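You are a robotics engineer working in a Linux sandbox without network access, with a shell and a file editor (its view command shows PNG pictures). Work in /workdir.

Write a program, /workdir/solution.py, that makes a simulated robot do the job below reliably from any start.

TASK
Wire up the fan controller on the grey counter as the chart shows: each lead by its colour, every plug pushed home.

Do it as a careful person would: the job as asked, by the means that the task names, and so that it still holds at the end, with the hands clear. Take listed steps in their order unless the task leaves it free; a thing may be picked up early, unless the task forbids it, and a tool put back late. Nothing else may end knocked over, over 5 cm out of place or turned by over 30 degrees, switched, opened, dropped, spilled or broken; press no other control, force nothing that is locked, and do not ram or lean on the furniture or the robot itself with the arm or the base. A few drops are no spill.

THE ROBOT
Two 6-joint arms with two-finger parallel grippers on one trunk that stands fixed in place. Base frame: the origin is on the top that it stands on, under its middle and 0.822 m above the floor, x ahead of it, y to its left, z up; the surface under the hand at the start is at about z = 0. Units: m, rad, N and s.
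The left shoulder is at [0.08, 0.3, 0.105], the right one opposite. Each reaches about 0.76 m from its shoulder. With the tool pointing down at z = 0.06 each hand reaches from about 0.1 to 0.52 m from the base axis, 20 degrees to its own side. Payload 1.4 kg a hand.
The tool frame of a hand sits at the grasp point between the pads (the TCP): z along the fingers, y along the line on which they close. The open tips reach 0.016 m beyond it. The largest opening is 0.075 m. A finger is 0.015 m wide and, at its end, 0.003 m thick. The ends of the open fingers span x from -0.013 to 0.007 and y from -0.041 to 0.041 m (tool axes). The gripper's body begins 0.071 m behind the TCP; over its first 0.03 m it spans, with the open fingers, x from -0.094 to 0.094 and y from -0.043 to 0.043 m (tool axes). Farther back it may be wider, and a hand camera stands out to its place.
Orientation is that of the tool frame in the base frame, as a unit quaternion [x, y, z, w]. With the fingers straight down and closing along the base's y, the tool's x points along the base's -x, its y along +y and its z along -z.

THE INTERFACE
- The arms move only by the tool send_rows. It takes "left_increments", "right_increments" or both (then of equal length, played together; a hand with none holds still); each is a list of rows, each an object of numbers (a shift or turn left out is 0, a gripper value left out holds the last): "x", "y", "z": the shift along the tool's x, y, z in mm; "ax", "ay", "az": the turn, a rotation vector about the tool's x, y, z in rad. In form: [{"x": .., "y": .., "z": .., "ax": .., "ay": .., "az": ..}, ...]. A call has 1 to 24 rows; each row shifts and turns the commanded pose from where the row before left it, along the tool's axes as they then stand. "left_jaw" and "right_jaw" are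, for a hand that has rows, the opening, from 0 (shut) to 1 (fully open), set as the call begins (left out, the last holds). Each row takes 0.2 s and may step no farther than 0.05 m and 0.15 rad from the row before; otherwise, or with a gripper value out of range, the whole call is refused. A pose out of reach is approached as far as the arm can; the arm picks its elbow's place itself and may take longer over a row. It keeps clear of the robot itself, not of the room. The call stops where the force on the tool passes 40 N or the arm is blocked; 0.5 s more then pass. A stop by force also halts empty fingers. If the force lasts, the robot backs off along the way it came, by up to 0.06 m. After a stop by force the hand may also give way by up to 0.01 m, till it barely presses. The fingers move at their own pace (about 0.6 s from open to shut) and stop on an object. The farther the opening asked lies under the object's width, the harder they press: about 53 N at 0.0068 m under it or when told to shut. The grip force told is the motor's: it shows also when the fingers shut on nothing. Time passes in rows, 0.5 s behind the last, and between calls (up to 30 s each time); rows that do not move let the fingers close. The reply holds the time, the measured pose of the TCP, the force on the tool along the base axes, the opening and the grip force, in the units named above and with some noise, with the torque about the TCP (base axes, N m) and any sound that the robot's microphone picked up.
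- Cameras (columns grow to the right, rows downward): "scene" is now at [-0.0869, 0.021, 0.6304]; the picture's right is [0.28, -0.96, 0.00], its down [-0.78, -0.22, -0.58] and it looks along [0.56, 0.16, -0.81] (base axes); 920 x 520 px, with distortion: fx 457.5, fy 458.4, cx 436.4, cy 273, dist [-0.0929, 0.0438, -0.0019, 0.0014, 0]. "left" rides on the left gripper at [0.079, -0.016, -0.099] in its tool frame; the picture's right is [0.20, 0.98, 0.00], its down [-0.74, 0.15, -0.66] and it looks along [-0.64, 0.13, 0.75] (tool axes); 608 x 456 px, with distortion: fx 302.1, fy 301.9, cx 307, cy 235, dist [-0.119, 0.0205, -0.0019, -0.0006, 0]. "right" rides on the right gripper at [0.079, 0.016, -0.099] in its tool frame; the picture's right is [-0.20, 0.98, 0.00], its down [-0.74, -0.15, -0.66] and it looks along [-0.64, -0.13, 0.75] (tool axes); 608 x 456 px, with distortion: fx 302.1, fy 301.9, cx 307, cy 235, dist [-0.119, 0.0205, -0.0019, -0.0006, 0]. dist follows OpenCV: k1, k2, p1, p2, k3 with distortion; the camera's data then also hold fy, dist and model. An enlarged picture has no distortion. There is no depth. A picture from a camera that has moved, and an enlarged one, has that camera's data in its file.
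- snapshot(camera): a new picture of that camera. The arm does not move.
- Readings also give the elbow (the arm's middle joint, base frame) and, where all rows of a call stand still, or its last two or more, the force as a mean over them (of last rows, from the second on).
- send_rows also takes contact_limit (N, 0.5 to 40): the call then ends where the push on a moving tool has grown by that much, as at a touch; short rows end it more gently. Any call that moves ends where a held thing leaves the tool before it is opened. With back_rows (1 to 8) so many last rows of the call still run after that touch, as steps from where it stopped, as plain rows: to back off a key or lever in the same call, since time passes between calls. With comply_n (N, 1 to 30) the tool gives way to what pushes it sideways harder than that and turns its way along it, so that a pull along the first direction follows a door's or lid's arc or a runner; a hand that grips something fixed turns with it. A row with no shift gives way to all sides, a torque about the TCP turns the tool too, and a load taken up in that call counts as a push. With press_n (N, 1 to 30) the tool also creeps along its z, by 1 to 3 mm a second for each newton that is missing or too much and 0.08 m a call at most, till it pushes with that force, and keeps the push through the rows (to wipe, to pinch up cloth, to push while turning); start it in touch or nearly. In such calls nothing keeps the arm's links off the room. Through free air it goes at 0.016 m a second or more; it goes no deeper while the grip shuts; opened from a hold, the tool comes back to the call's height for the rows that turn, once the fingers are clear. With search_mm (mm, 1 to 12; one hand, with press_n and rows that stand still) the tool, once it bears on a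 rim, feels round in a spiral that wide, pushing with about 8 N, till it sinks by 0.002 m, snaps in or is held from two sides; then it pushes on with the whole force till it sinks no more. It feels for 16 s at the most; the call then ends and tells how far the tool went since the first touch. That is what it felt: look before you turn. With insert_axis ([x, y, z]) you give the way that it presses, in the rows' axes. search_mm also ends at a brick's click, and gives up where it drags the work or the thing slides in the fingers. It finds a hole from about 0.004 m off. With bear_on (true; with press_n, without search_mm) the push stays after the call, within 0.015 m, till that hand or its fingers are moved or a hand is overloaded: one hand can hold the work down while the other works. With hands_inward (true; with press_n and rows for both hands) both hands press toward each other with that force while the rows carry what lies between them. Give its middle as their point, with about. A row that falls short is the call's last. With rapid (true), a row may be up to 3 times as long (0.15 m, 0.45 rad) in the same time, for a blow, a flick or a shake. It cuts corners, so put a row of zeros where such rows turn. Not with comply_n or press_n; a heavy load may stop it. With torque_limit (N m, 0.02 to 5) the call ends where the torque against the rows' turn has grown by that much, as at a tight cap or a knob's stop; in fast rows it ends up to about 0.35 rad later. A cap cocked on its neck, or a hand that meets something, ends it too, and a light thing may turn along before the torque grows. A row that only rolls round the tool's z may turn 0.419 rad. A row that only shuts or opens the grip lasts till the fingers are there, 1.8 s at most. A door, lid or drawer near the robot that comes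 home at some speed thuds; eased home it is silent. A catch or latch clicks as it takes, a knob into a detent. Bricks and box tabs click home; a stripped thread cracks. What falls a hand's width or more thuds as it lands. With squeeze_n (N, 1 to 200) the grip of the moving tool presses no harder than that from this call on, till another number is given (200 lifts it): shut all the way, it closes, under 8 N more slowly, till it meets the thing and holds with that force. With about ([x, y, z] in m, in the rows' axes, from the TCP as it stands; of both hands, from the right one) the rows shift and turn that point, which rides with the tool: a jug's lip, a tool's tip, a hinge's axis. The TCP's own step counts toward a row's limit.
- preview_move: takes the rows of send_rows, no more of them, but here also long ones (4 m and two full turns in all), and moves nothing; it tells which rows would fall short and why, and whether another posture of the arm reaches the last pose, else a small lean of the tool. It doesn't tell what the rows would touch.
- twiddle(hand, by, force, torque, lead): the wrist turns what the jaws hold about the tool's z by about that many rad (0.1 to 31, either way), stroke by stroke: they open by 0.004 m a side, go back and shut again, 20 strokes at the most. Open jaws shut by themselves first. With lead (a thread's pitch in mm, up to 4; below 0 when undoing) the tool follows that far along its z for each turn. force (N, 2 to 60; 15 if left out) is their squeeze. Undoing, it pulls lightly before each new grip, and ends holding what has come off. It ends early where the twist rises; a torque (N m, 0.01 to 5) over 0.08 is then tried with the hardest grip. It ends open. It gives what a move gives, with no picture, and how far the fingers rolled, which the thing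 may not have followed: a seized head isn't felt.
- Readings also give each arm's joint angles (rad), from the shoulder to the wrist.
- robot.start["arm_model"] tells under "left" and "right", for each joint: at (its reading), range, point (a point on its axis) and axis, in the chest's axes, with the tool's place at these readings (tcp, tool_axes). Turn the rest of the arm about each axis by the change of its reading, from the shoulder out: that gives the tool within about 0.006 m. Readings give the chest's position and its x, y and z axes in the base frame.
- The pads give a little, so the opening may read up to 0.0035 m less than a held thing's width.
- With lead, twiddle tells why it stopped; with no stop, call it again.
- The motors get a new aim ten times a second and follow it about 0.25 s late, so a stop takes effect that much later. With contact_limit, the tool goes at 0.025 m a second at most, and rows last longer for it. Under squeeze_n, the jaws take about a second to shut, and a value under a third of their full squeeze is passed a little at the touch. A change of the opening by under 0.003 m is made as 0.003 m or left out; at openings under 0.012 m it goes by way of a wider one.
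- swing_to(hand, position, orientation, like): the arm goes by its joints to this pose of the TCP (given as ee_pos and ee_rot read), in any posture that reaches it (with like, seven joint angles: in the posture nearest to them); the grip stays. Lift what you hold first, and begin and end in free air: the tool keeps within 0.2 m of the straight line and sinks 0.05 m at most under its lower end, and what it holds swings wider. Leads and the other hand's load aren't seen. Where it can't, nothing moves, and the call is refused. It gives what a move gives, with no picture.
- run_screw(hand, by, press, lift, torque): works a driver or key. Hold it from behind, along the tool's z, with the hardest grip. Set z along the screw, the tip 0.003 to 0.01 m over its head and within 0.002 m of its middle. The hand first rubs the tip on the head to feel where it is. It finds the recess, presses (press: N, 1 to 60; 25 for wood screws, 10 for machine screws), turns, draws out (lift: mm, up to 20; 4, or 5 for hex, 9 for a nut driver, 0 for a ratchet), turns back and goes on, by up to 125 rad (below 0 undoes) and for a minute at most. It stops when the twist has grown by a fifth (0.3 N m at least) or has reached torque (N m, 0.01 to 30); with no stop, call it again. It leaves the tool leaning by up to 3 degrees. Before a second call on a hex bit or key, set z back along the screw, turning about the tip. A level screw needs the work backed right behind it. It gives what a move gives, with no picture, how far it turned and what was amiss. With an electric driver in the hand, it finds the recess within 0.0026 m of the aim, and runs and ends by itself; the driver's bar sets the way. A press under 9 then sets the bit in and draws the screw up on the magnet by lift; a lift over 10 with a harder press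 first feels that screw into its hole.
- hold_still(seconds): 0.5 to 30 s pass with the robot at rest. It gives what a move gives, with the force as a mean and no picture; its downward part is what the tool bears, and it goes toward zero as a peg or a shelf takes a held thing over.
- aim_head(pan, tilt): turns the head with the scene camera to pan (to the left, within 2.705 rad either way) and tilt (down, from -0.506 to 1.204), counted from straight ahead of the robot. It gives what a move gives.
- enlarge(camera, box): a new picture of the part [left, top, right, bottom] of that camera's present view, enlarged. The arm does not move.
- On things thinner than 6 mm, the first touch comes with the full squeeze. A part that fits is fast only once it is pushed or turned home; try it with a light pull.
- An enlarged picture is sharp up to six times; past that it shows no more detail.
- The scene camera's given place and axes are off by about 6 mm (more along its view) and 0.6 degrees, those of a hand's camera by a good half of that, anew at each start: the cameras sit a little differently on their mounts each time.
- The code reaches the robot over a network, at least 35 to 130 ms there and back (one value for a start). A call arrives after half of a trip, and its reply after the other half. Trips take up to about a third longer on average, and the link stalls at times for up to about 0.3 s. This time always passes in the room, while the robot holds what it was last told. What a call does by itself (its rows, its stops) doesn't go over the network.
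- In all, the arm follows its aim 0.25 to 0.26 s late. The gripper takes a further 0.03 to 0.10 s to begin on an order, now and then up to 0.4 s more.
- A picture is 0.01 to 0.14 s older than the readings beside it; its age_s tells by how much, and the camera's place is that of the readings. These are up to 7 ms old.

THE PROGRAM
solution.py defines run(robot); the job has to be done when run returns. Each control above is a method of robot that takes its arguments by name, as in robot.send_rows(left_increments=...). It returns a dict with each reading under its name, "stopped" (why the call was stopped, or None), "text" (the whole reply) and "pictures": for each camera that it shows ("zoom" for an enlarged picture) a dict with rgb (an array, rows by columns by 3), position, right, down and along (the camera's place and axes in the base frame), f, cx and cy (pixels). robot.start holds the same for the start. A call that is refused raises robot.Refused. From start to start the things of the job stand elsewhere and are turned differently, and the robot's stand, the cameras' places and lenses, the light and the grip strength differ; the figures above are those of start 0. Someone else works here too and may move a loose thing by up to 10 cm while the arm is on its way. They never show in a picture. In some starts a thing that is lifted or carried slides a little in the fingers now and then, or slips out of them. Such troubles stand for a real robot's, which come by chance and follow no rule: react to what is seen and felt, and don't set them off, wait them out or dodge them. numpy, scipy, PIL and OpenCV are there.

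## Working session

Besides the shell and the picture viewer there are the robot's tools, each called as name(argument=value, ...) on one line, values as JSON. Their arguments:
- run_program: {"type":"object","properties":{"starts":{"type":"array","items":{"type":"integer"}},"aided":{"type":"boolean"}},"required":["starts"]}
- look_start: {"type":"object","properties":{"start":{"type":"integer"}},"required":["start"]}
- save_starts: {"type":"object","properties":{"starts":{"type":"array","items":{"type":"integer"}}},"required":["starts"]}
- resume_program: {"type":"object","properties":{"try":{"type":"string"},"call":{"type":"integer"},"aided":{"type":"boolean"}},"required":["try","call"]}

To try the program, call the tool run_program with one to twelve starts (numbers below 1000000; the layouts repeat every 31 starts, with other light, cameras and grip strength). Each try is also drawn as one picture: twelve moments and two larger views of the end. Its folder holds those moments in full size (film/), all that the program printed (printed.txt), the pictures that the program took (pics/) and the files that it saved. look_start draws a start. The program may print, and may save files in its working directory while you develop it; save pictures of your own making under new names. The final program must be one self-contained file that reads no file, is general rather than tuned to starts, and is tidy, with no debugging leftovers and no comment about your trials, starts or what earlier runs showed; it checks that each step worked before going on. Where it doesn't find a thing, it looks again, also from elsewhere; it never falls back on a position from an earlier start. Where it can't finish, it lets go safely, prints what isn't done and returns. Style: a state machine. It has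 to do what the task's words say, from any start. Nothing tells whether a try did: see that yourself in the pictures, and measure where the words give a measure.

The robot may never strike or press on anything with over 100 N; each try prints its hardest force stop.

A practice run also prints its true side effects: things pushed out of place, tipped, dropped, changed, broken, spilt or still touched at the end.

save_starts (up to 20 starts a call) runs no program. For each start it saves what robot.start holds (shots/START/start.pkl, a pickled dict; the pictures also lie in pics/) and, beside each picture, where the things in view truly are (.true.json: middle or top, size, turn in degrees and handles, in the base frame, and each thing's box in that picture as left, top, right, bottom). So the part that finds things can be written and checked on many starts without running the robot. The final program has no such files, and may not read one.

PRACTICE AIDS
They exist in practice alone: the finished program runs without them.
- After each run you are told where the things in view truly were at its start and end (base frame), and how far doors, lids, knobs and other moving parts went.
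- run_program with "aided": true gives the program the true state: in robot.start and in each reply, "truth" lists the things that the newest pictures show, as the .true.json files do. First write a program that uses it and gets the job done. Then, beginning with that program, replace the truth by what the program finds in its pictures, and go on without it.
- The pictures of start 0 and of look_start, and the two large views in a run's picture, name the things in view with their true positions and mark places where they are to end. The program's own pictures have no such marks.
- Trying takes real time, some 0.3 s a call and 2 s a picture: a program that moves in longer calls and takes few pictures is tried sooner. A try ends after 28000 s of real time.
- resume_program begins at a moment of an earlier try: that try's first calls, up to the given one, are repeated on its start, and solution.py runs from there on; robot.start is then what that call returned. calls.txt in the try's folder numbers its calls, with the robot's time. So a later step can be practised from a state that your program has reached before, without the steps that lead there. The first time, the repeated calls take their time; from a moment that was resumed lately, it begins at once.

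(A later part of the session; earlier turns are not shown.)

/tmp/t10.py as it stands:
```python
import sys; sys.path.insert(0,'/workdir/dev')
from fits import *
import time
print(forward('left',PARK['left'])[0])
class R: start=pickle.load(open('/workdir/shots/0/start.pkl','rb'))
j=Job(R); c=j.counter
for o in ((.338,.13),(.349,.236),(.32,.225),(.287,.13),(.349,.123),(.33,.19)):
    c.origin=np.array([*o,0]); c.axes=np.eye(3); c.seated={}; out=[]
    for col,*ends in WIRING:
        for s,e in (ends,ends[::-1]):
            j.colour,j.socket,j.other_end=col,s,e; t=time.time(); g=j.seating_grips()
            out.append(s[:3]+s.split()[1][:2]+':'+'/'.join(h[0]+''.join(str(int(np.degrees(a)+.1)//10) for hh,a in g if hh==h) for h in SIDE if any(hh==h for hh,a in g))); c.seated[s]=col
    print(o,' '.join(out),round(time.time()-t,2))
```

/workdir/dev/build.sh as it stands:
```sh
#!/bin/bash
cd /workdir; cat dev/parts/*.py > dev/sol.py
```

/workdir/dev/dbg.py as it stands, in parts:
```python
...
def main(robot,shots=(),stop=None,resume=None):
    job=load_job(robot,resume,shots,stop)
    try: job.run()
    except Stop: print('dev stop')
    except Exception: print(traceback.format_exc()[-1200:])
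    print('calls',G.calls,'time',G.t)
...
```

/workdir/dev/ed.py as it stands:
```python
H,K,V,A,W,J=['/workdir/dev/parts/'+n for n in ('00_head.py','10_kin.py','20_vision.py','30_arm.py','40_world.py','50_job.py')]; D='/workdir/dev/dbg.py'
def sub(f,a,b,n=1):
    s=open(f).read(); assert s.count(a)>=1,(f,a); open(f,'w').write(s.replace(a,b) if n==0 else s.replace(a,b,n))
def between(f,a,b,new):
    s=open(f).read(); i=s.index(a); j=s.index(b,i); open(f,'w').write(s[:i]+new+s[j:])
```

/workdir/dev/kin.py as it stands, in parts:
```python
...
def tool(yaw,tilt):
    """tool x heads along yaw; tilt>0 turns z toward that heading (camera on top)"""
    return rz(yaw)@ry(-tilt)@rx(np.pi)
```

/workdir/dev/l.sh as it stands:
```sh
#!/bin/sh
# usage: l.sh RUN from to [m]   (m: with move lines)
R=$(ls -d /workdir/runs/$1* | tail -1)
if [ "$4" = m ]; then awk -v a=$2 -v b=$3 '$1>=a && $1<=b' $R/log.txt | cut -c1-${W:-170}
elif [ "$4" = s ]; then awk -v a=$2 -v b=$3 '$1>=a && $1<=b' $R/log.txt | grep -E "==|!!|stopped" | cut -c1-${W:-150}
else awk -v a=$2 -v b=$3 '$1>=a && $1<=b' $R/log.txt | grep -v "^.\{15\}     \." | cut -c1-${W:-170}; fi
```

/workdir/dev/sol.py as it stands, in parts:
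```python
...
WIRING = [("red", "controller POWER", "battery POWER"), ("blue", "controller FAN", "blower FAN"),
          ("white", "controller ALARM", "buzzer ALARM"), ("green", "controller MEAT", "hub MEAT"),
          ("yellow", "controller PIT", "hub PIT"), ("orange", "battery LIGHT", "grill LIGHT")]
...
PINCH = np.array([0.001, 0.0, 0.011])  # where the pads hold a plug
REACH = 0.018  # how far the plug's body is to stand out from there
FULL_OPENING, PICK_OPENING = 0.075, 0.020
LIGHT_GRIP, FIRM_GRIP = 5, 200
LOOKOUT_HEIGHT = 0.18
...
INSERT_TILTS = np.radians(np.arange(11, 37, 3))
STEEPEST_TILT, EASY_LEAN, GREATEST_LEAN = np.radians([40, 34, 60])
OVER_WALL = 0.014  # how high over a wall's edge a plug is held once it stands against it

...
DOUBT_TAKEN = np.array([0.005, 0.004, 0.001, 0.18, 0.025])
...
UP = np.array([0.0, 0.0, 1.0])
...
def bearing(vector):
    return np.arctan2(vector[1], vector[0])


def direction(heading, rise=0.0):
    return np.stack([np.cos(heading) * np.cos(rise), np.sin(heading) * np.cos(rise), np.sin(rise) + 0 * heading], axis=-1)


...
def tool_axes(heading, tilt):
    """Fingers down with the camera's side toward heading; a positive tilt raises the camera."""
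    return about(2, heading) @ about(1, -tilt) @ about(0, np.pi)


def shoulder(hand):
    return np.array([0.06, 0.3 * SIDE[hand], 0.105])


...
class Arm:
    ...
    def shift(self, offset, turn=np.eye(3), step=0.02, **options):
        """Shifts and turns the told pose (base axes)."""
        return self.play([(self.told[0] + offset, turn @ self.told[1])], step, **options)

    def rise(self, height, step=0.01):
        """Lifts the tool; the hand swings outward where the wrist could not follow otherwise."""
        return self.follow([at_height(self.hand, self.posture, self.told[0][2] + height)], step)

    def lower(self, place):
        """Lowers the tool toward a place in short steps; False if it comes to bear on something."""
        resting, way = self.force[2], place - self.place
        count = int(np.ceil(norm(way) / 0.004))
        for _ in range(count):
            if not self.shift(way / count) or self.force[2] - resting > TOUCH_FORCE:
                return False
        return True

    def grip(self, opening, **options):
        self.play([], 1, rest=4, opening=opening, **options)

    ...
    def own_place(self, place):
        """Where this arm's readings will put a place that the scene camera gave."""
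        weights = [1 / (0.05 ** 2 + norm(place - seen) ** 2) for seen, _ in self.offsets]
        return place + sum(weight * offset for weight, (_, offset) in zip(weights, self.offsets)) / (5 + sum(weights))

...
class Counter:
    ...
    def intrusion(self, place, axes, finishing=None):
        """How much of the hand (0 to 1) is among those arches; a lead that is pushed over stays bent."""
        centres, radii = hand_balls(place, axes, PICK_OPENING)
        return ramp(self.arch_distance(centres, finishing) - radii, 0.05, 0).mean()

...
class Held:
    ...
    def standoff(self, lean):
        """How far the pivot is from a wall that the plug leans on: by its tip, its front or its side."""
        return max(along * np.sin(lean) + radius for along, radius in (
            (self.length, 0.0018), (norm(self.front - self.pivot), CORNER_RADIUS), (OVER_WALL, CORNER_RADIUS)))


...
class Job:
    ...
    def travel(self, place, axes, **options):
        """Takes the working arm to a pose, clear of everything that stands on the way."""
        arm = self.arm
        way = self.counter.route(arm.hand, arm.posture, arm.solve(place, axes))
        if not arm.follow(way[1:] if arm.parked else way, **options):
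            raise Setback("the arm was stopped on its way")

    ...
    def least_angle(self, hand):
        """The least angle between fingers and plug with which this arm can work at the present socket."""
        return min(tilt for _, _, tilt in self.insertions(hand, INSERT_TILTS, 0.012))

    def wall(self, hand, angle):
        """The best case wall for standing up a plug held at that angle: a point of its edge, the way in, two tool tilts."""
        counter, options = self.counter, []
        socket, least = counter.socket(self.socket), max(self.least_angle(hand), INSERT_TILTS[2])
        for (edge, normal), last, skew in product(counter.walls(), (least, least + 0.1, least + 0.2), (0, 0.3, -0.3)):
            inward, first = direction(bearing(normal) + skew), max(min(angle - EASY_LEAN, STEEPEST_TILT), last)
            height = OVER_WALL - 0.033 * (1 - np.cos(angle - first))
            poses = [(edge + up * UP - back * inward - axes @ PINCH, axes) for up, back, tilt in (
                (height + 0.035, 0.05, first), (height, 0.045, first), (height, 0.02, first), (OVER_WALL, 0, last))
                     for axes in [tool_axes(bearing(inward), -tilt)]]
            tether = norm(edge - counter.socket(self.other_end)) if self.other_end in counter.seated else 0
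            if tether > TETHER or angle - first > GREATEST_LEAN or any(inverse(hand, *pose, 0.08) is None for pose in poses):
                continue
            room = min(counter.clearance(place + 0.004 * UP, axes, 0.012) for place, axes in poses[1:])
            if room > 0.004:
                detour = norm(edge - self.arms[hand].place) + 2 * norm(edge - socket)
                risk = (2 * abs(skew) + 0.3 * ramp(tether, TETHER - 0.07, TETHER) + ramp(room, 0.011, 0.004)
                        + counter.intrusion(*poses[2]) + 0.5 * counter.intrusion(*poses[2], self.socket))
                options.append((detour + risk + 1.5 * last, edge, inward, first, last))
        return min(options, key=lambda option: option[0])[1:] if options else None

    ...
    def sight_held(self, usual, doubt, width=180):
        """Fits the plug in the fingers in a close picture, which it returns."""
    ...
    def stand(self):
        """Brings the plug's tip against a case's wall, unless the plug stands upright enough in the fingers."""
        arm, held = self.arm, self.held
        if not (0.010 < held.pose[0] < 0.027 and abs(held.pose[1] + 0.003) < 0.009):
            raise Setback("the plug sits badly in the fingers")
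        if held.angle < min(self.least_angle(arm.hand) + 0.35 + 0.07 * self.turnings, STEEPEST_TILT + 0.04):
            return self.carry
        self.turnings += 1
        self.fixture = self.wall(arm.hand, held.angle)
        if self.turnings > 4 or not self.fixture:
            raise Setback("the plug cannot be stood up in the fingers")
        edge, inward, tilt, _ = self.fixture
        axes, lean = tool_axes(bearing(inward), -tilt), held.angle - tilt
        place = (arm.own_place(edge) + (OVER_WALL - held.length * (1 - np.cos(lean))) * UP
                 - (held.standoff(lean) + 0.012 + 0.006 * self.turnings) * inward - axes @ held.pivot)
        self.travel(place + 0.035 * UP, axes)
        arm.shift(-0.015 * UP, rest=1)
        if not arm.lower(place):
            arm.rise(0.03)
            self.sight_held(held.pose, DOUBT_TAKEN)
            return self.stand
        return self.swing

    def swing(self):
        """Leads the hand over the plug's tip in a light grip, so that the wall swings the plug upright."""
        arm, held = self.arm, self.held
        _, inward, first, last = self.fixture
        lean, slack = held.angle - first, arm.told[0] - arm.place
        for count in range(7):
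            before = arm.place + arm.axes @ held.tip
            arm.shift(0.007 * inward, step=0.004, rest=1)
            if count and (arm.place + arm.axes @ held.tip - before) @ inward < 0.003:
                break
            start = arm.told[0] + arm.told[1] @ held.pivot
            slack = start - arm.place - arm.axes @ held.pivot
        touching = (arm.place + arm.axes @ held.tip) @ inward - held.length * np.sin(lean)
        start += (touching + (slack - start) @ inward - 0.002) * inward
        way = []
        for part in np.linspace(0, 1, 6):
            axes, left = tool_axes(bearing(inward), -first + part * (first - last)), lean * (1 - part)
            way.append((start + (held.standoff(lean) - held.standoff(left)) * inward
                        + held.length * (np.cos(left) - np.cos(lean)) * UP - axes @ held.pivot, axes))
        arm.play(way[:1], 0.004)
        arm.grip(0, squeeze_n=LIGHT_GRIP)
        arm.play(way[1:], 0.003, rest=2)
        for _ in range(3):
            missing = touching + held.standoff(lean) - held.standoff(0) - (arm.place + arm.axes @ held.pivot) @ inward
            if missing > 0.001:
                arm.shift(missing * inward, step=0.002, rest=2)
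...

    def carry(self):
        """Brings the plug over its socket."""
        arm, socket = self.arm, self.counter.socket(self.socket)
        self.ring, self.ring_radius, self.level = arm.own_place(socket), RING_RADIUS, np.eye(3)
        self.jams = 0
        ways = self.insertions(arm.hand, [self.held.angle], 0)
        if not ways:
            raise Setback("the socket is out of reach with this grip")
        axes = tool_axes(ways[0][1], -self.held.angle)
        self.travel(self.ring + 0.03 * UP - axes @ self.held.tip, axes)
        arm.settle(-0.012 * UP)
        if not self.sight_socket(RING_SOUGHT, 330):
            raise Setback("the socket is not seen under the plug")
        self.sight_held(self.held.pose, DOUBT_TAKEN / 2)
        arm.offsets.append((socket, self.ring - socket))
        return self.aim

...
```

run_program(starts=[4,1,2])

```text
start 4: the program ran to its end; ended at 559 s after 424 calls; force stops 0; side effects: none; picture: runs/044_start4/film.png
truly, at the start (base frame, m): yellow lead middle [0.448, 0.578, 0.002]; yellow plug middle [0.375, 0.466, 0.006], turned 156.0 degrees; yellow plug middle [0.415, 0.448, 0.006], turned -24.0 degrees; green lead middle [0.13, -0.005, 0.002]; green plug middle [0.117, 0.128, 0.006], turned 176.0 degrees; green plug middle [0.161, 0.125, 0.006], turned -4.0 degrees; white lead middle [0.416, -0.151, 0.002]; white plug middle [0.402, -0.019, 0.006], turned 177.0 degrees; white plug middle [0.446, -0.021, 0.006], turned -3.0 degrees; blue lead middle [0.185, 0.512, 0.002]; blue plug middle [0.157, 0.383, 0.006], turned 177.0 degrees; blue plug middle [0.201, 0.382, 0.006], turned 177.0 degrees; red lead middle [0.269, 0.232, 0.002]; red plug middle [0.221, 0.114, 0.006], turned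 159.0 degrees; red plug middle [0.262, 0.099, 0.006], turned 158.0 degrees; orange lead middle [0.336, -0.144, 0.002]
truly, at the end (base frame, m): yellow lead middle [0.448, 0.578, 0.002]; yellow plug middle [0.375, 0.466, 0.006], turned 156.0 degrees; yellow plug middle [0.415, 0.448, 0.006], turned -24.0 degrees; green lead middle [0.13, -0.005, 0.002]; green plug middle [0.117, 0.128, 0.006], turned 176.0 degrees; green plug middle [0.161, 0.125, 0.006], turned -4.0 degrees; white lead middle [0.417, -0.151, 0.002]; white plug middle [0.408, -0.019, 0.006], turned 172.0 degrees; white plug middle [0.446, -0.021, 0.006], turned -4.0 degrees; blue lead middle [0.185, 0.512, 0.002]; blue plug middle [0.157, 0.383, 0.006], turned 177.0 degrees; blue plug middle [0.201, 0.382, 0.006], turned 177.0 degrees; red lead middle [0.269, 0.232, 0.002]; red plug middle [0.221, 0.114, 0.006], turned 159.0 degrees; red plug middle [0.262, 0.099, 0.006], turned 158.0 degrees; orange lead middle [0.502, -0.096, 0.021]
orange lead, battery LIGHT: the plug cannot be stood up in the fingers
orange lead, battery LIGHT: the plug is not where it was
orange lead, battery LIGHT: the plug is not where it was
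orange lead, battery LIGHT: the plug cannot be stood up in the fingers
orange lead, battery LIGHT: the plug cannot be stood up in the fingers
dev stop
calls 424 time 559.3

start 1: the program ran to its end; ended at 372 s after 260 calls; force stops 0; side effects: none; picture: runs/044_start1/film.png
truly, at the start (base frame, m): yellow lead middle [0.324, 0.489, 0.002]; yellow plug middle [0.358, 0.359, 0.006], turned -156.0 degrees; yellow plug middle [0.398, 0.377, 0.006], turned 24.0 degrees; green lead middle [0.182, -0.105, 0.002]; green plug middle [0.132, 0.019, 0.006], turned -167.0 degrees; green plug middle [0.175, 0.028, 0.006], turned 12.0 degrees; white lead middle [0.356, -0.216, 0.002]; white plug middle [0.406, -0.092, 0.006], turned 149.0 degrees; white plug middle [0.444, -0.115, 0.006], turned -31.0 degrees; blue lead middle [0.198, 0.488, 0.002]; blue plug middle [0.229, 0.36, 0.006], turned -176.0 degrees; red lead middle [0.262, 0.132, 0.002]; red plug middle [0.219, 0.01, 0.006], turned 164.0 degrees; red plug middle [0.262, -0.001, 0.006], turned 163.0 degrees; orange lead middle [0.276, -0.212, 0.002]; orange plug middle [0.293, -0.082, 0.006], turned 163.0 degrees
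truly, at the end (base frame, m): yellow lead middle [0.324, 0.489, 0.002]; yellow plug middle [0.358, 0.359, 0.006], turned -156.0 degrees; yellow plug middle [0.398, 0.377, 0.006], turned 24.0 degrees; green lead middle [0.182, -0.105, 0.002]; green plug middle [0.132, 0.019, 0.006], turned -167.0 degrees; green plug middle [0.175, 0.028, 0.006], turned 12.0 degrees; white lead middle [0.368, -0.221, 0.002]; white plug middle [0.408, -0.092, 0.006], turned 162.0 degrees; white plug middle [0.443, -0.115, 0.006], turned -31.0 degrees; blue lead middle [0.198, 0.488, 0.002]; blue plug middle [0.185, 0.357, 0.006], turned -176.0 degrees; blue plug middle [0.229, 0.36, 0.006], turned -176.0 degrees; red lead middle [0.262, 0.132, 0.002]; red plug middle [0.219, 0.01, 0.006], turned 164.0 degrees; red plug middle [0.262, -0.001, 0.006], turned 163.0 degrees; orange lead middle [0.514, -0.188, 0.059]
dev stop
calls 260 time 371.8

start 2: the program ran to its end; ended at 586 s after 436 calls; force stops 0; side effects: none; picture: runs/044_start2/film.png
truly, at the start (base frame, m): yellow lead middle [0.354, 0.481, 0.002]; yellow plug middle [0.385, 0.352, 0.006], turned -157.0 degrees; yellow plug middle [0.425, 0.369, 0.006], turned 23.0 degrees; green lead middle [0.23, -0.13, 0.002]; green plug middle [0.227, 0.003, 0.006], turned 172.0 degrees; green plug middle [0.27, -0.003, 0.006], turned -8.0 degrees; white lead middle [0.375, -0.201, 0.004]; white plug middle [0.401, -0.07, 0.006], turned -37.0 degrees; white plug middle [0.441, -0.085, 0.006], turned -17.0 degrees; blue lead middle [0.204, 0.493, 0.002]; blue plug middle [0.192, 0.363, 0.006], turned -176.0 degrees; blue plug middle [0.236, 0.366, 0.006], turned -176.0 degrees; red lead middle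 [0.229, 0.216, 0.002]; red plug middle [0.178, 0.095, 0.006], turned 166.0 degrees; red plug middle [0.22, 0.085, 0.006], turned 131.0 degrees; orange lead middle [0.384, -0.181, 0.004]
truly, at the end (base frame, m): yellow lead middle [0.354, 0.481, 0.002]; yellow plug middle [0.385, 0.352, 0.006], turned -157.0 degrees; yellow plug middle [0.425, 0.369, 0.006], turned 23.0 degrees; green lead middle [0.23, -0.13, 0.002]; green plug middle [0.227, 0.003, 0.006], turned 172.0 degrees; green plug middle [0.27, -0.003, 0.006], turned -8.0 degrees; white lead middle [0.477, -0.144, 0.021]; blue lead middle [0.204, 0.493, 0.002]; blue plug middle [0.192, 0.363, 0.006], turned -176.0 degrees; blue plug middle [0.236, 0.366, 0.006], turned -176.0 degrees; red lead middle [0.229, 0.216, 0.002]; red plug middle [0.178, 0.095, 0.006], turned 166.0 degrees; red plug middle [0.22, 0.085, 0.006], turned 131.0 degrees; orange lead middle [0.46, -0.07, 0.035]; orange plug middle [0.314, -0.028, 0.006], turned -70.0 degrees; wiring chart middle [0.698, 0.106, 0.165], turned -92.0 degrees
orange lead, grill LIGHT: the plug cannot be stood up in the fingers
orange lead, grill LIGHT: the plug cannot be stood up in the fingers
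orange lead, grill LIGHT: the plug cannot be stood up in the fingers
dev stop
calls 436 time 586.4
```

```bash
cd /workdir; cat > dev/p.sh <<'E'
#!/bin/sh
# pivot story: p.sh RUN from to
R=$(ls -d /workdir/runs/$1* | tail -1)
awk -v a=${2:-0} -v b=${3:-99999} '$1>=a && $1<=b' $R/log.txt | awk '/== (stand)/{if (prev ~ /held/) print prev} /== (pick|release|search|withdraw|swing)|!!|stopped|out of reach/{print} {prev=$0}' | sed -E 's/^ *([0-9]+) +[0-9]+ +[0-9]+ +/\1 /; s/controller/con/; s/array//; s/\{.*\}//; s/ +/ /g; s/stopped in row//; s/== swing.*/sw/; s/Setback //; s/== //; s/\.stops so far[^N]*N.,//; s/held //; s/\[ /[/g' | cut -c1-${W:-105} | awk '/ pick /{printf "\n"} {printf "%s; ", $0}'; echo
E
for s in 4 1 2; do echo START $s; sh dev/p.sh 044_start$s; done
```

```text
START 4

20 pick orange battery LIGHT left at [319. -19. 6.] cost 0.51 tilt 2 roll 0 flip 0 ; 34 1.03 [15.9 -1.8 0.3] [86.2 -0.5 -15. ]; 41 sw; 52 1.05 [17.3 -5.1 0.1] [43.4 0.7 -29.5]; 59 sw; 71 1.03 [16. -6. 0.4] [52.6 0.3 -28.3]; 78 sw; 92 1.03 [17.1 -8.6 0.6] [47.5 0.3 -28.6]; 99 sw; 112 1.01 [15. -6.7 0.6] [57.5 -0.2 -27.7]; 112 !! the plug cannot be stood up in the fingers; 132 search orange battery LIGHT left; 
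140 pick orange battery LIGHT left at [433. 64. 7.] cost 0.35 tilt 32 roll 0 flip 0 ; 144 !! the plug is not where it was; 
152 pick orange battery LIGHT left at [446. 76. 5.] cost 0.35 tilt 32 roll 0 flip 0 ; 156 !! the plug is not where it was; 164 search orange battery LIGHT left; 
170 pick orange battery LIGHT right at [435. 74. 10.] cost 1.26 tilt -29 roll 0 flip 1 (([400., 50., 6.]); 
173 pick orange battery LIGHT left at [435. 74. 10.] cost 1.19 tilt 23 roll 0 flip 0 ; 204 0.89 [17.7 -4.4 0.4] [59.7 0.4 -27.4]; 214 sw; 226 1.02 [18. -3.8 0.2] [52. 0.1 -27.4]; 235 sw; 247 1.03 [18. -3.9 0.2] [51.7 0.2 -27.7]; 256 sw; 269 1.02 [18. -3.7 0.2] [51.5 0.2 -27.4]; 278 sw; 292 1.03 [18. -3.8 0.2] [50.9 0.1 -27.3]; 292 !! the plug cannot be stood up in the fingers; 
314 pick orange battery LIGHT right at [346. -12. 7.] cost 0.48 tilt 2 roll 0 flip 0 ; 328 1.01 [16.9 -1.7 -0.1] [88.3 -0.4 -1.3]; 335 sw; 347 0.97 [16.6 -2.7 -0.1] [79.4 -0. -1.5]; 354 sw; 367 0.98 [16.3 -2.3 -0.1] [83. -0.1 -1.5]; 374 sw; 387 0.97 [16.3 -2.1 -0.1] [83.9 -0.2 -1.6]; 394 sw; 409 0.97 [16.1 -2.2 -0.2] [84.7 -0.2 -1.5]; 409 !! the plug cannot be stood up in the fingers; 
START 1

20 pick orange battery LIGHT left at [329. -88. 7.] cost 0.88 tilt -14 roll 0 flip 0 (([275., -75., 6.]),; 
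52 pick orange battery LIGHT left at [275. -58. 7.] cost 0.89 tilt 0 roll 0 flip 0 (([250., -50., 6.]), 1; 
85 pick orange battery LIGHT right at [256. -47. 7.] cost 0.32 tilt 32 roll 0 flip 0 ; 
88 pick orange battery LIGHT left at [256. -47. 7.] cost 0.88 tilt 0 roll 0 flip 0 (([225., -50., 6.]), 1; 
119 pick orange battery LIGHT right at [226. -49. 7.] cost 0.36 tilt 23 roll 0 flip 0 ; 
121 pick orange battery LIGHT right at [226. -49. 7.] cost 0.92 tilt 32 roll 14 flip 0 ; 135 1.02 [16.6 -5.8 -0.2] [55.5 -0.4 18.2]; 143 sw; 155 0.86 [18.7 -10.6 0.1] [34.7 0.7 -27.6]; 182 release orange battery LIGHT right; 
191 pick orange grill LIGHT right at [349. -53. 7.] cost 0.32 tilt 32 roll 0 flip 0 ; 204 0.78 [17.2 -6.5 -0.8] [57.1 -0.8 28.2]; 212 sw; 224 0.88 [18. -5.8 -0.3] [41.6 0. 27.9]; 256 release orange grill LIGHT right; 
START 2

20 pick orange battery LIGHT right at [303. -82. 6.] cost 0.32 tilt 32 roll 0 flip 0 ; 34 1.06 [16.5 -5.1 -0.2] [58.3 0.3 18.8]; 43 sw; 55 0.68 [17.8 -7.4 0. ] [35.9 0.7 27.3]; 77 release orange battery LIGHT right; 
86 pick orange grill LIGHT right at [342. -59. 7.] cost 0.41 tilt 13 roll 0 flip 0 ; 100 0.99 [15.8 -2.9 -0. ] [78. 0.4 -15.9]; 107 sw; 118 . send_ r 6 p [417.6 77.9 89.6] F [-1.4 -2.5 -0.8] w 10.1 ["right hand out of reach, approached as fa; 119 0.92 [14.4 -3. -0.1] [86.5 0.2 -14.5]; 125 sw; 135 . send_ r 6 p [422.9 75.6 80. ] F [0.2 0.4 -1.1] w 10.1 ["right hand out of reach, approached as far ; 136 0.91 [14.4 -3.1 -0.1] [86.9 0.1 -14.1]; 142 sw; 153 . send_ r 6 p [424.4 77. 82.1] F [-0.8 -0.8 -0.6] w 10.1 ['right hand out of reach, approached as far; 154 0.90 [14.4 -3.1 -0.1] [87. 0.1 -14. ]; 160 sw; 172 . send_ r 6 p [422.8 76.2 81.4] F [-1.3 -0.9 0.3] w 10.1 ['right hand out of reach, approached as far; 173 0.92 [14.4 -3.1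 -0.1] [86.8 0. -14. ]; 173 !! the plug cannot be stood up in the fingers; 
194 pick orange grill LIGHT right at [324. 3. 2.] cost 0.48 tilt 2 roll 0 flip 0 ; 208 0.99 [17.1 -0.2 -0.1] [92. 0. -12.8]; 215 sw; 225 . send_ r 6 p [421.6 78.2 78. ] F [-1.1 -1.2 -0.1] w 10.1 ["right hand out of reach, approached as fa; 226 0.96 [17.5 0.5 -0. ] [96.4 0.5 -13. ]; 232 sw; 242 . send_ r 6 p [423.3 79.6 74.9] F [-0.7 -0.7 0.8] w 10.1 ["right hand out of reach, approached as far; 243 0.98 [17.9 0.9 -0. ] [96.6 0.6 -13.6]; 249 sw; 260 . send_ r 6 p [422.1 77.5 77.2] F [0.4 0.9 -1.9] w 10.1 ['right hand out of reach, approached as far ; 261 0.97 [17.9 0.8 -0. ] [96.6 0.5 -13.4]; 268 sw; 280 . send_ r 6 p [422.9 76.9 88. ] F [-0.1 -0.3 0.7] w 10.1 ['right hand out of reach, approached as far; 281 0.95 [17.6 0.6 -0. ] [96.5 0.4 -13.5]; 281 !! the plug cannot be stood up in the fingers; 
302 pick orange grill LIGHT right at [323. -22. 7.] cost 0.48 tilt 2 roll 0 flip 0 ; 317 0.95 [15.7 -0.6 -0.1] [93.4 0.7 -15.1]; 323 sw; 333 . send_ r 6 p [420.2 79.3 76.5] F [-0.2 -0.9 0.1] w 10.1 ['right hand out of reach, approached as far; 334 0.95 [15.9 -0.2 -0. ] [95.1 0.4 -14.1]; 340 sw; 351 . send_ r 6 p [421.6 79.1 79.6] F [0. -1.2 0.2] w 10.1 ["right hand out of reach, approached as far a; 352 0.93 [15.9 -0.2 -0. ] [95.1 0.3 -14.3]; 358 sw; 369 . send_ r 6 p [421.9 77.8 79.8] F [-0.1 -1.2 -0.9] w 10.1 ['right hand out of reach, approached as fa; 370 0.92 [15.5 -0.6 -0.1] [94.8 0.5 -14.4]; 376 sw; 388 . send_ r 6 p [422.5 78.3 80.3] F [1. 0. -0.4] w 10.1 ["right hand out of reach, approached as far as; 389 0.93 [15.9 -0.2 -0. ] [95.2 0.4 -14.3]; 389 !! the plug cannot be stood up in the fingers; 
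410 pick orange grill LIGHT left at [318. 1. 6.] cost 1.00 tilt 0 roll 0 flip 0 (([325., -25., 6.]), -165; 
```

```bash
cd /workdir; cat > dev/m.sh <<'E'
#!/bin/sh
W=170 sh /workdir/dev/l.sh $1 $2 $3 m | sed -E 's/^ *([0-9]+) +[0-9]+ +[0-9]+ +/\1 /; s/\[.stops so far[^N]*N.,?\]?//; s/ +/ /g; s/\. send_ //; s/\[ /[/g; s/squeeze_n/sq/; s/left_|right_//; s/ w 1[01]\.[0-9] *$//; s/out of reach, approached as far as the arm can//' | cut -c1-${W:-120}
E
sh dev/m.sh 044_start4 35 71; sh dev/m.sh 044_start2 101 119
```

```text
35 l 9 p [371.2 78.1 71.8] F [0.6 -0.2 -0.7]
36 l 2 p [371.6 77.7 61.7] F [0.4 -0.6 1.1]
37 l 1 p [373.2 78.1 57.5] F [-0.7 -0.1 -0.9]
38 l 1 p [376.5 76.7 56.7] F [-1.5 0.8 0.2]
39 l 1 p [378.4 75.7 53.9] F [-0.8 0.1 0.3]
40 l 1 p [381.5 74.2 51.8] F [-1.7 0.1 0. ]
41 l 1 p [384.5 73.9 49.3] F [-1. 1.2 -0.9]
41 == swing orange battery LIGHT left
42 l 3 p [387.4 79.5 48.7] F [1.8 -1. 0.4]
43 l 3 p [388.9 86.1 47.9] F [1.5 -1.4 -0.6]
44 l 3 p [389.2 91.3 49. ] F [0.7 -1.6 -1.4]
45 l 3 p [389. 93.4 50.8] F [0.8 -3.7 -1.7]
46 l 2 p [387. 90.5 49.8] F [-0.7 0.2 -1.1]
47 l 4 {'sq': 5, 'jaw': 0.0} p [387.3 90.1 50.2] F [-0.8 -0.4 0.4]
48 l 12 p [389.2 99. 62.5] F [-0.5 -3.3 -0.2]
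49 l 8 p [390.5 109.1 62.1] F [0.8 -4.3 -0.2]
50 l 4 {'sq': 200, 'jaw': 0.0} p [390.2 109.3 62.1] F [1.1 -4.3 0.5]
51 l 6 p [389.5 106. 93.4] F [0.1 1. -1.6]
52 held 1.05 [17.3 -5.1 0.1] [43.4 0.7 -29.5]
52 == stand orange battery LIGHT left
53 l 8 p [375.7 82.7 80.8] F [0.6 1.4 0.1]
54 l 2 p [371.7 84.7 68.9] F [0.3 1. 0. ]
55 l 1 p [373.6 84.8 65.9] F [-1.8 1.1 -0.1]
56 l 1 p [376.2 84.3 63.8] F [-1.2 0.2 0.1]
57 l 1 p [379.1 83.5 61.5] F [-1.7 0.6 -2.2]
58 l 1 p [381.3 83. 59.8] F [-1.5 1.3 -1.6]
59 l 1 p [383.6 82.6 57.7] F [-0.8 0. -1.1]
59 == swing orange battery LIGHT left
60 l 3 p [387.2 88.6 56.7] F [1.4 0.3 0.2]
61 l 3 p [389. 95.4 55.9] F [1.1 -0.5 -0.7]
62 l 3 p [389.5 100.6 56.8] F [2.6 -1.3 1.2]
63 l 3 p [389.7 102.8 57.6] F [1. -3.4 -0.8]
64 l 2 p [388. 99.7 57.5] F [0.3 -1.5 0.1]
65 l 4 {'sq': 5, 'jaw': 0.0} p [388.3 99.9 58.2] F [0.1 0.6 -0.4]
66 l 7 p [389.2 101.6 58.5] F [-0.3 -2.1 -0.6]
67 l 4 p [389.6 103. 58.9] F [1.3 -3.7 -0.1]
68 l 4 p [390.2 104.9 58.4] F [0.9 -2.1 -0.6]
69 l 4 {'sq': 200, 'jaw': 0.0} p [389.9 104.9 58.4] F [1.9 -1.4 -0.6]
70 l 6 p [390.3 98.4 89.9] F [0.6 -0.6 -1.6]
71 held 1.03 [16. -6. 0.4] [52.6 0.3 -28.3]
71 == stand orange battery LIGHT left
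101 r 14 p [434.3 75. 87.4] F [-1.8 -2.9 -0.9]
102 r 2 p [433.4 73.9 71.8] F [0.2 0.8 1.1]
103 r 1 p [434.6 74.3 71.1] F [0. -0.6 0.7]
104 r 1 p [435.6 74.9 68.8] F [-0.4 0.1 -0.2]
105 r 1 p [437.5 74.9 64.9] F [-1.1 -0.9 0.1]
106 r 1 p [438.7 74.6 61.9] F [-1.3 -2.2 -0.3]
107 r 1 p [439.7 75.8 59.5] F [-1.2 -0.9 0.5]
107 == swing orange grill LIGHT right
108 r 3 p [434. 75.3 54.4] F [1.3 1.9 0.4]
109 r 3 p [426.6 74.8 53.9] F [1.6 1.6 -0.5]
110 r 3 p [422.5 76.2 55.8] F [2.7 2. -0.7]
111 r 3 p [421.5 76.3 57.7] F [4.4 1.8 -0.4]
112 r 3 p [424.4 77.3 61.9] F [-2.4 -3. -0.3]
113 r 4 {'sq': 5, 'jaw': 0.0} p [424.5 76.8 61.6] F [-0.5 -1.7 -0.1]
114 r 9 p [415. 78.6 70.7] F [-1.7 -2.4 0.3]
115 r 5 p [414.2 80.3 69.2] F [2.4 1.7 2. ]
116 r 4 p [410.3 78.9 67.9] F [3.8 2. 2.8]
117 r 4 {'sq': 200, 'jaw': 0.0} p [408.4 77.7 67.9] F [0. -1. -0.7]
118 r 6 p [417.6 77.9 89.6] F [-1.4 -2.5 -0.8] w 10.1 ["right hand : row 5 (row 5: the arm can't 
119 held 0.42 [14.9 -6.2 -1.3] [30.7 -1.4 -26.9]
119 held 0.92 [14.4 -3. -0.1] [86.5 0.2 -14.5]
119 == stand orange grill LIGHT right
```

```bash
cd /workdir; cat > /tmp/e5.py <<'E'
import sys; sys.path.insert(0,'dev')
from ed import *
sub(H,"LIGHT_GRIP, FIRM_GRIP = 5, 200","LIGHT_GRIP, FIRM_GRIP = 2, 200")
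sub(H,"REACH = 0.018  #","REACH = 0.020  #")
sub(H,"OVER_WALL = 0.014","OVER_WALL = 0.010")
sub(A,'''    def lower(self, place):''','''    def where(self, point):
        """Where the readings put a point of the tool."""
        return self.place + self.axes @ point

    def steer(self, point, goal, turn=np.eye(3), step=0.004):
        """Takes a point of the tool from where the readings put it to a goal."""
        return self.shift(goal - self.place - turn @ self.axes @ point, turn, step, rest=1)

    def lower(self, place):''')
between(J,"        edge, inward, tilt, _ = self.fixture","    def carry(self):",'''        edge, inward, tilt, _ = self.fixture
        axes, spot = tool_axes(bearing(inward), -tilt), arm.own_place(edge) + 0.014 * inward
        self.travel(spot + 0.035 * UP - axes @ held.tip, axes)
        arm.steer(held.tip, spot + 0.014 * UP, step=0.008)
        if not arm.lower(arm.place - 0.03 * UP):
            spot[2] = arm.where(held.tip)[2] + 0.001
        arm.shift(0.012 * UP)
        arm.steer(held.tip, spot + 0.008 * UP - 0.034 * inward, step=0.008)
        arm.steer(held.tip, spot + (OVER_WALL - held.length) * UP - 0.034 * inward, step=0.006)
        self.fixture = spot[2], *self.fixture[1:]
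        return self.swing

    def swing(self):
        """Leads the hand over the plug's tip in a light grip, so that the wall swings the plug upright."""
        arm, held = self.arm, self.held
        top, inward, first, last = self.fixture
        for count in range(8):
            before = arm.where(held.tip)
            arm.shift(0.007 * inward + np.clip(top + OVER_WALL - held.length - before[2], -0.003, 0.003) * UP,
                      step=0.004, rest=1)
            if count and (arm.where(held.tip) - before) @ inward < 0.003:
                break
        start, lean = arm.where(held.pivot), np.arcsin(arm.axes @ held.axis @ inward)
        wall = start + held.standoff(lean) * inward + (top + OVER_WALL - held.length - start[2]) * UP
        arm.shift(-0.005 * inward, step=0.004)
        arm.grip(0, squeeze_n=LIGHT_GRIP)
        for done, part in ((0, 0.3), (0.3, 0.55), (0.55, 0.75), (0.75, 0.9), (0.9, 1), (1, 1)):
            turn = Rotation.from_rotvec((part - done) * (first - last) * np.cross(inward, UP)).as_matrix()
            left = lean * (1 - part)
            arm.steer(held.pivot, wall - held.standoff(left) * inward + held.length * np.cos(left) * UP, turn, 0.003)
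        arm.grip(0, squeeze_n=FIRM_GRIP)
        arm.shift(-0.012 * inward)
        arm.rise(0.035)
        self.sight_held(held.pose + [0.002, -0.002, 0, last + 0.1 - held.angle, 0, 0], DOUBT_TAKEN)
        return self.stand

''')
sub(J,'''"""Brings the plug's tip against a case's wall, unless the plug stands upright enough in the fingers."""''','''"""Unless the plug stands upright enough in the fingers, feels for a case's top with it and dips it by the wall."""''')
between(J,"            poses = [(edge + up * UP","            tether =",'''            poses = [(edge + up * UP - back * inward - axes @ PINCH, axes) for up, back, tilt in (
                (0.06, 0.02, first), (0.033 * np.cos(angle - first), 0, first), (height, 0.05, first),
                (height, 0.02, first), (OVER_WALL, 0, last)) for axes in [tool_axes(bearing(inward), -tilt)]]
''')
sub(J,"counter.intrusion(*poses[2]) + 0.5 * counter.intrusion(*poses[2], self.socket))","counter.intrusion(*poses[3]) + 0.5 * counter.intrusion(*poses[3], self.socket))")
sub(J,"2 * norm(edge - socket)\n","2 * norm(edge - socket) + 2 * norm(edge - shoulder(hand))\n")
sub(J,"max(self.least_angle(hand), INSERT_TILTS[2])","max(self.least_angle(hand) - 0.03, INSERT_TILTS[2])")
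sub(J,"for place, axes in poses[1:])","for place, axes in poses)")
E
python /tmp/e5.py; sh dev/build.sh; python - <<'E'
import sys; sys.path.insert(0,'/workdir/dev')
from sol import *
i=direction(0.7); R=Rotation.from_rotvec(0.2*np.cross(i,UP)).as_matrix()
print(np.abs(R@tool_axes(0.7,-0.6)-tool_axes(0.7,-0.4)).max())
E
python /tmp/t10.py
cat > solution.py <<'E'
import sys; sys.path.insert(0,'/workdir/dev')
import dbg,sol
sol.WIRING.insert(0,sol.WIRING.pop())
def run(robot): dbg.main(robot,shots=('release',),stop=lambda j,n:sum(j.attempts.values())>=6 and n=='survey')
E
```

```text
1.1102230246251565e-16
[0.11 0.68 0.24]
(0.338, 0.13) conPO:l345678/r345678 batPO:r345678 conFA:l345678 bloFA:l345678 conAL:l345678 buzAL:l345678 conME:l345678 hubME:l345678 conPI:l345678 hubPI:l345678 batLI:r345678 griLI:r345678 1.04
(0.349, 0.236) conPO:l345678/r34567 batPO:l345678 conFA:l345678 bloFA:l345678 conAL:l345678 buzAL:l345678 conME:l345678 hubME:l345678 conPI:l345678 hubPI:l345678 batLI:r34567 griLI:r34567 0.6
(0.32, 0.225) conPO:l345678/r345678 batPO:l345678/r345678 conFA:l345678 bloFA:l345678 conAL:l345678 buzAL:l345678 conME:l345678 hubME:l345678 conPI:l345678 hubPI:l345678 batLI:r34567 griLI:r34567 0.67
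(0.287, 0.13) conPO:l345678/r345678 batPO:l3456/r345678 conFA:l345678 bloFA:l345678 conAL:l345678 buzAL:l345678 conME:l345678 hubME:l345678 conPI:l345678 hubPI:l345678 batLI:r345678 griLI:r345678 1.13
(0.349, 0.123) conPO:l345678/r345678 batPO:r345678 conFA:l345678 bloFA:l345678 conAL:l345678 buzAL:l345678 conME:l345678 hubME:l345678 conPI:l345678 hubPI:l345678 batLI:r345678 griLI:r345678 0.99
(0.33, 0.19) conPO:l345678/r345678 batPO:l345678/r345678 conFA:l345678 bloFA:l345678 conAL:l345678 buzAL:l345678 conME:l345678 hubME:l345678 conPI:l345678 hubPI:l345678 batLI:r34567 griLI:r34567 0.73
```

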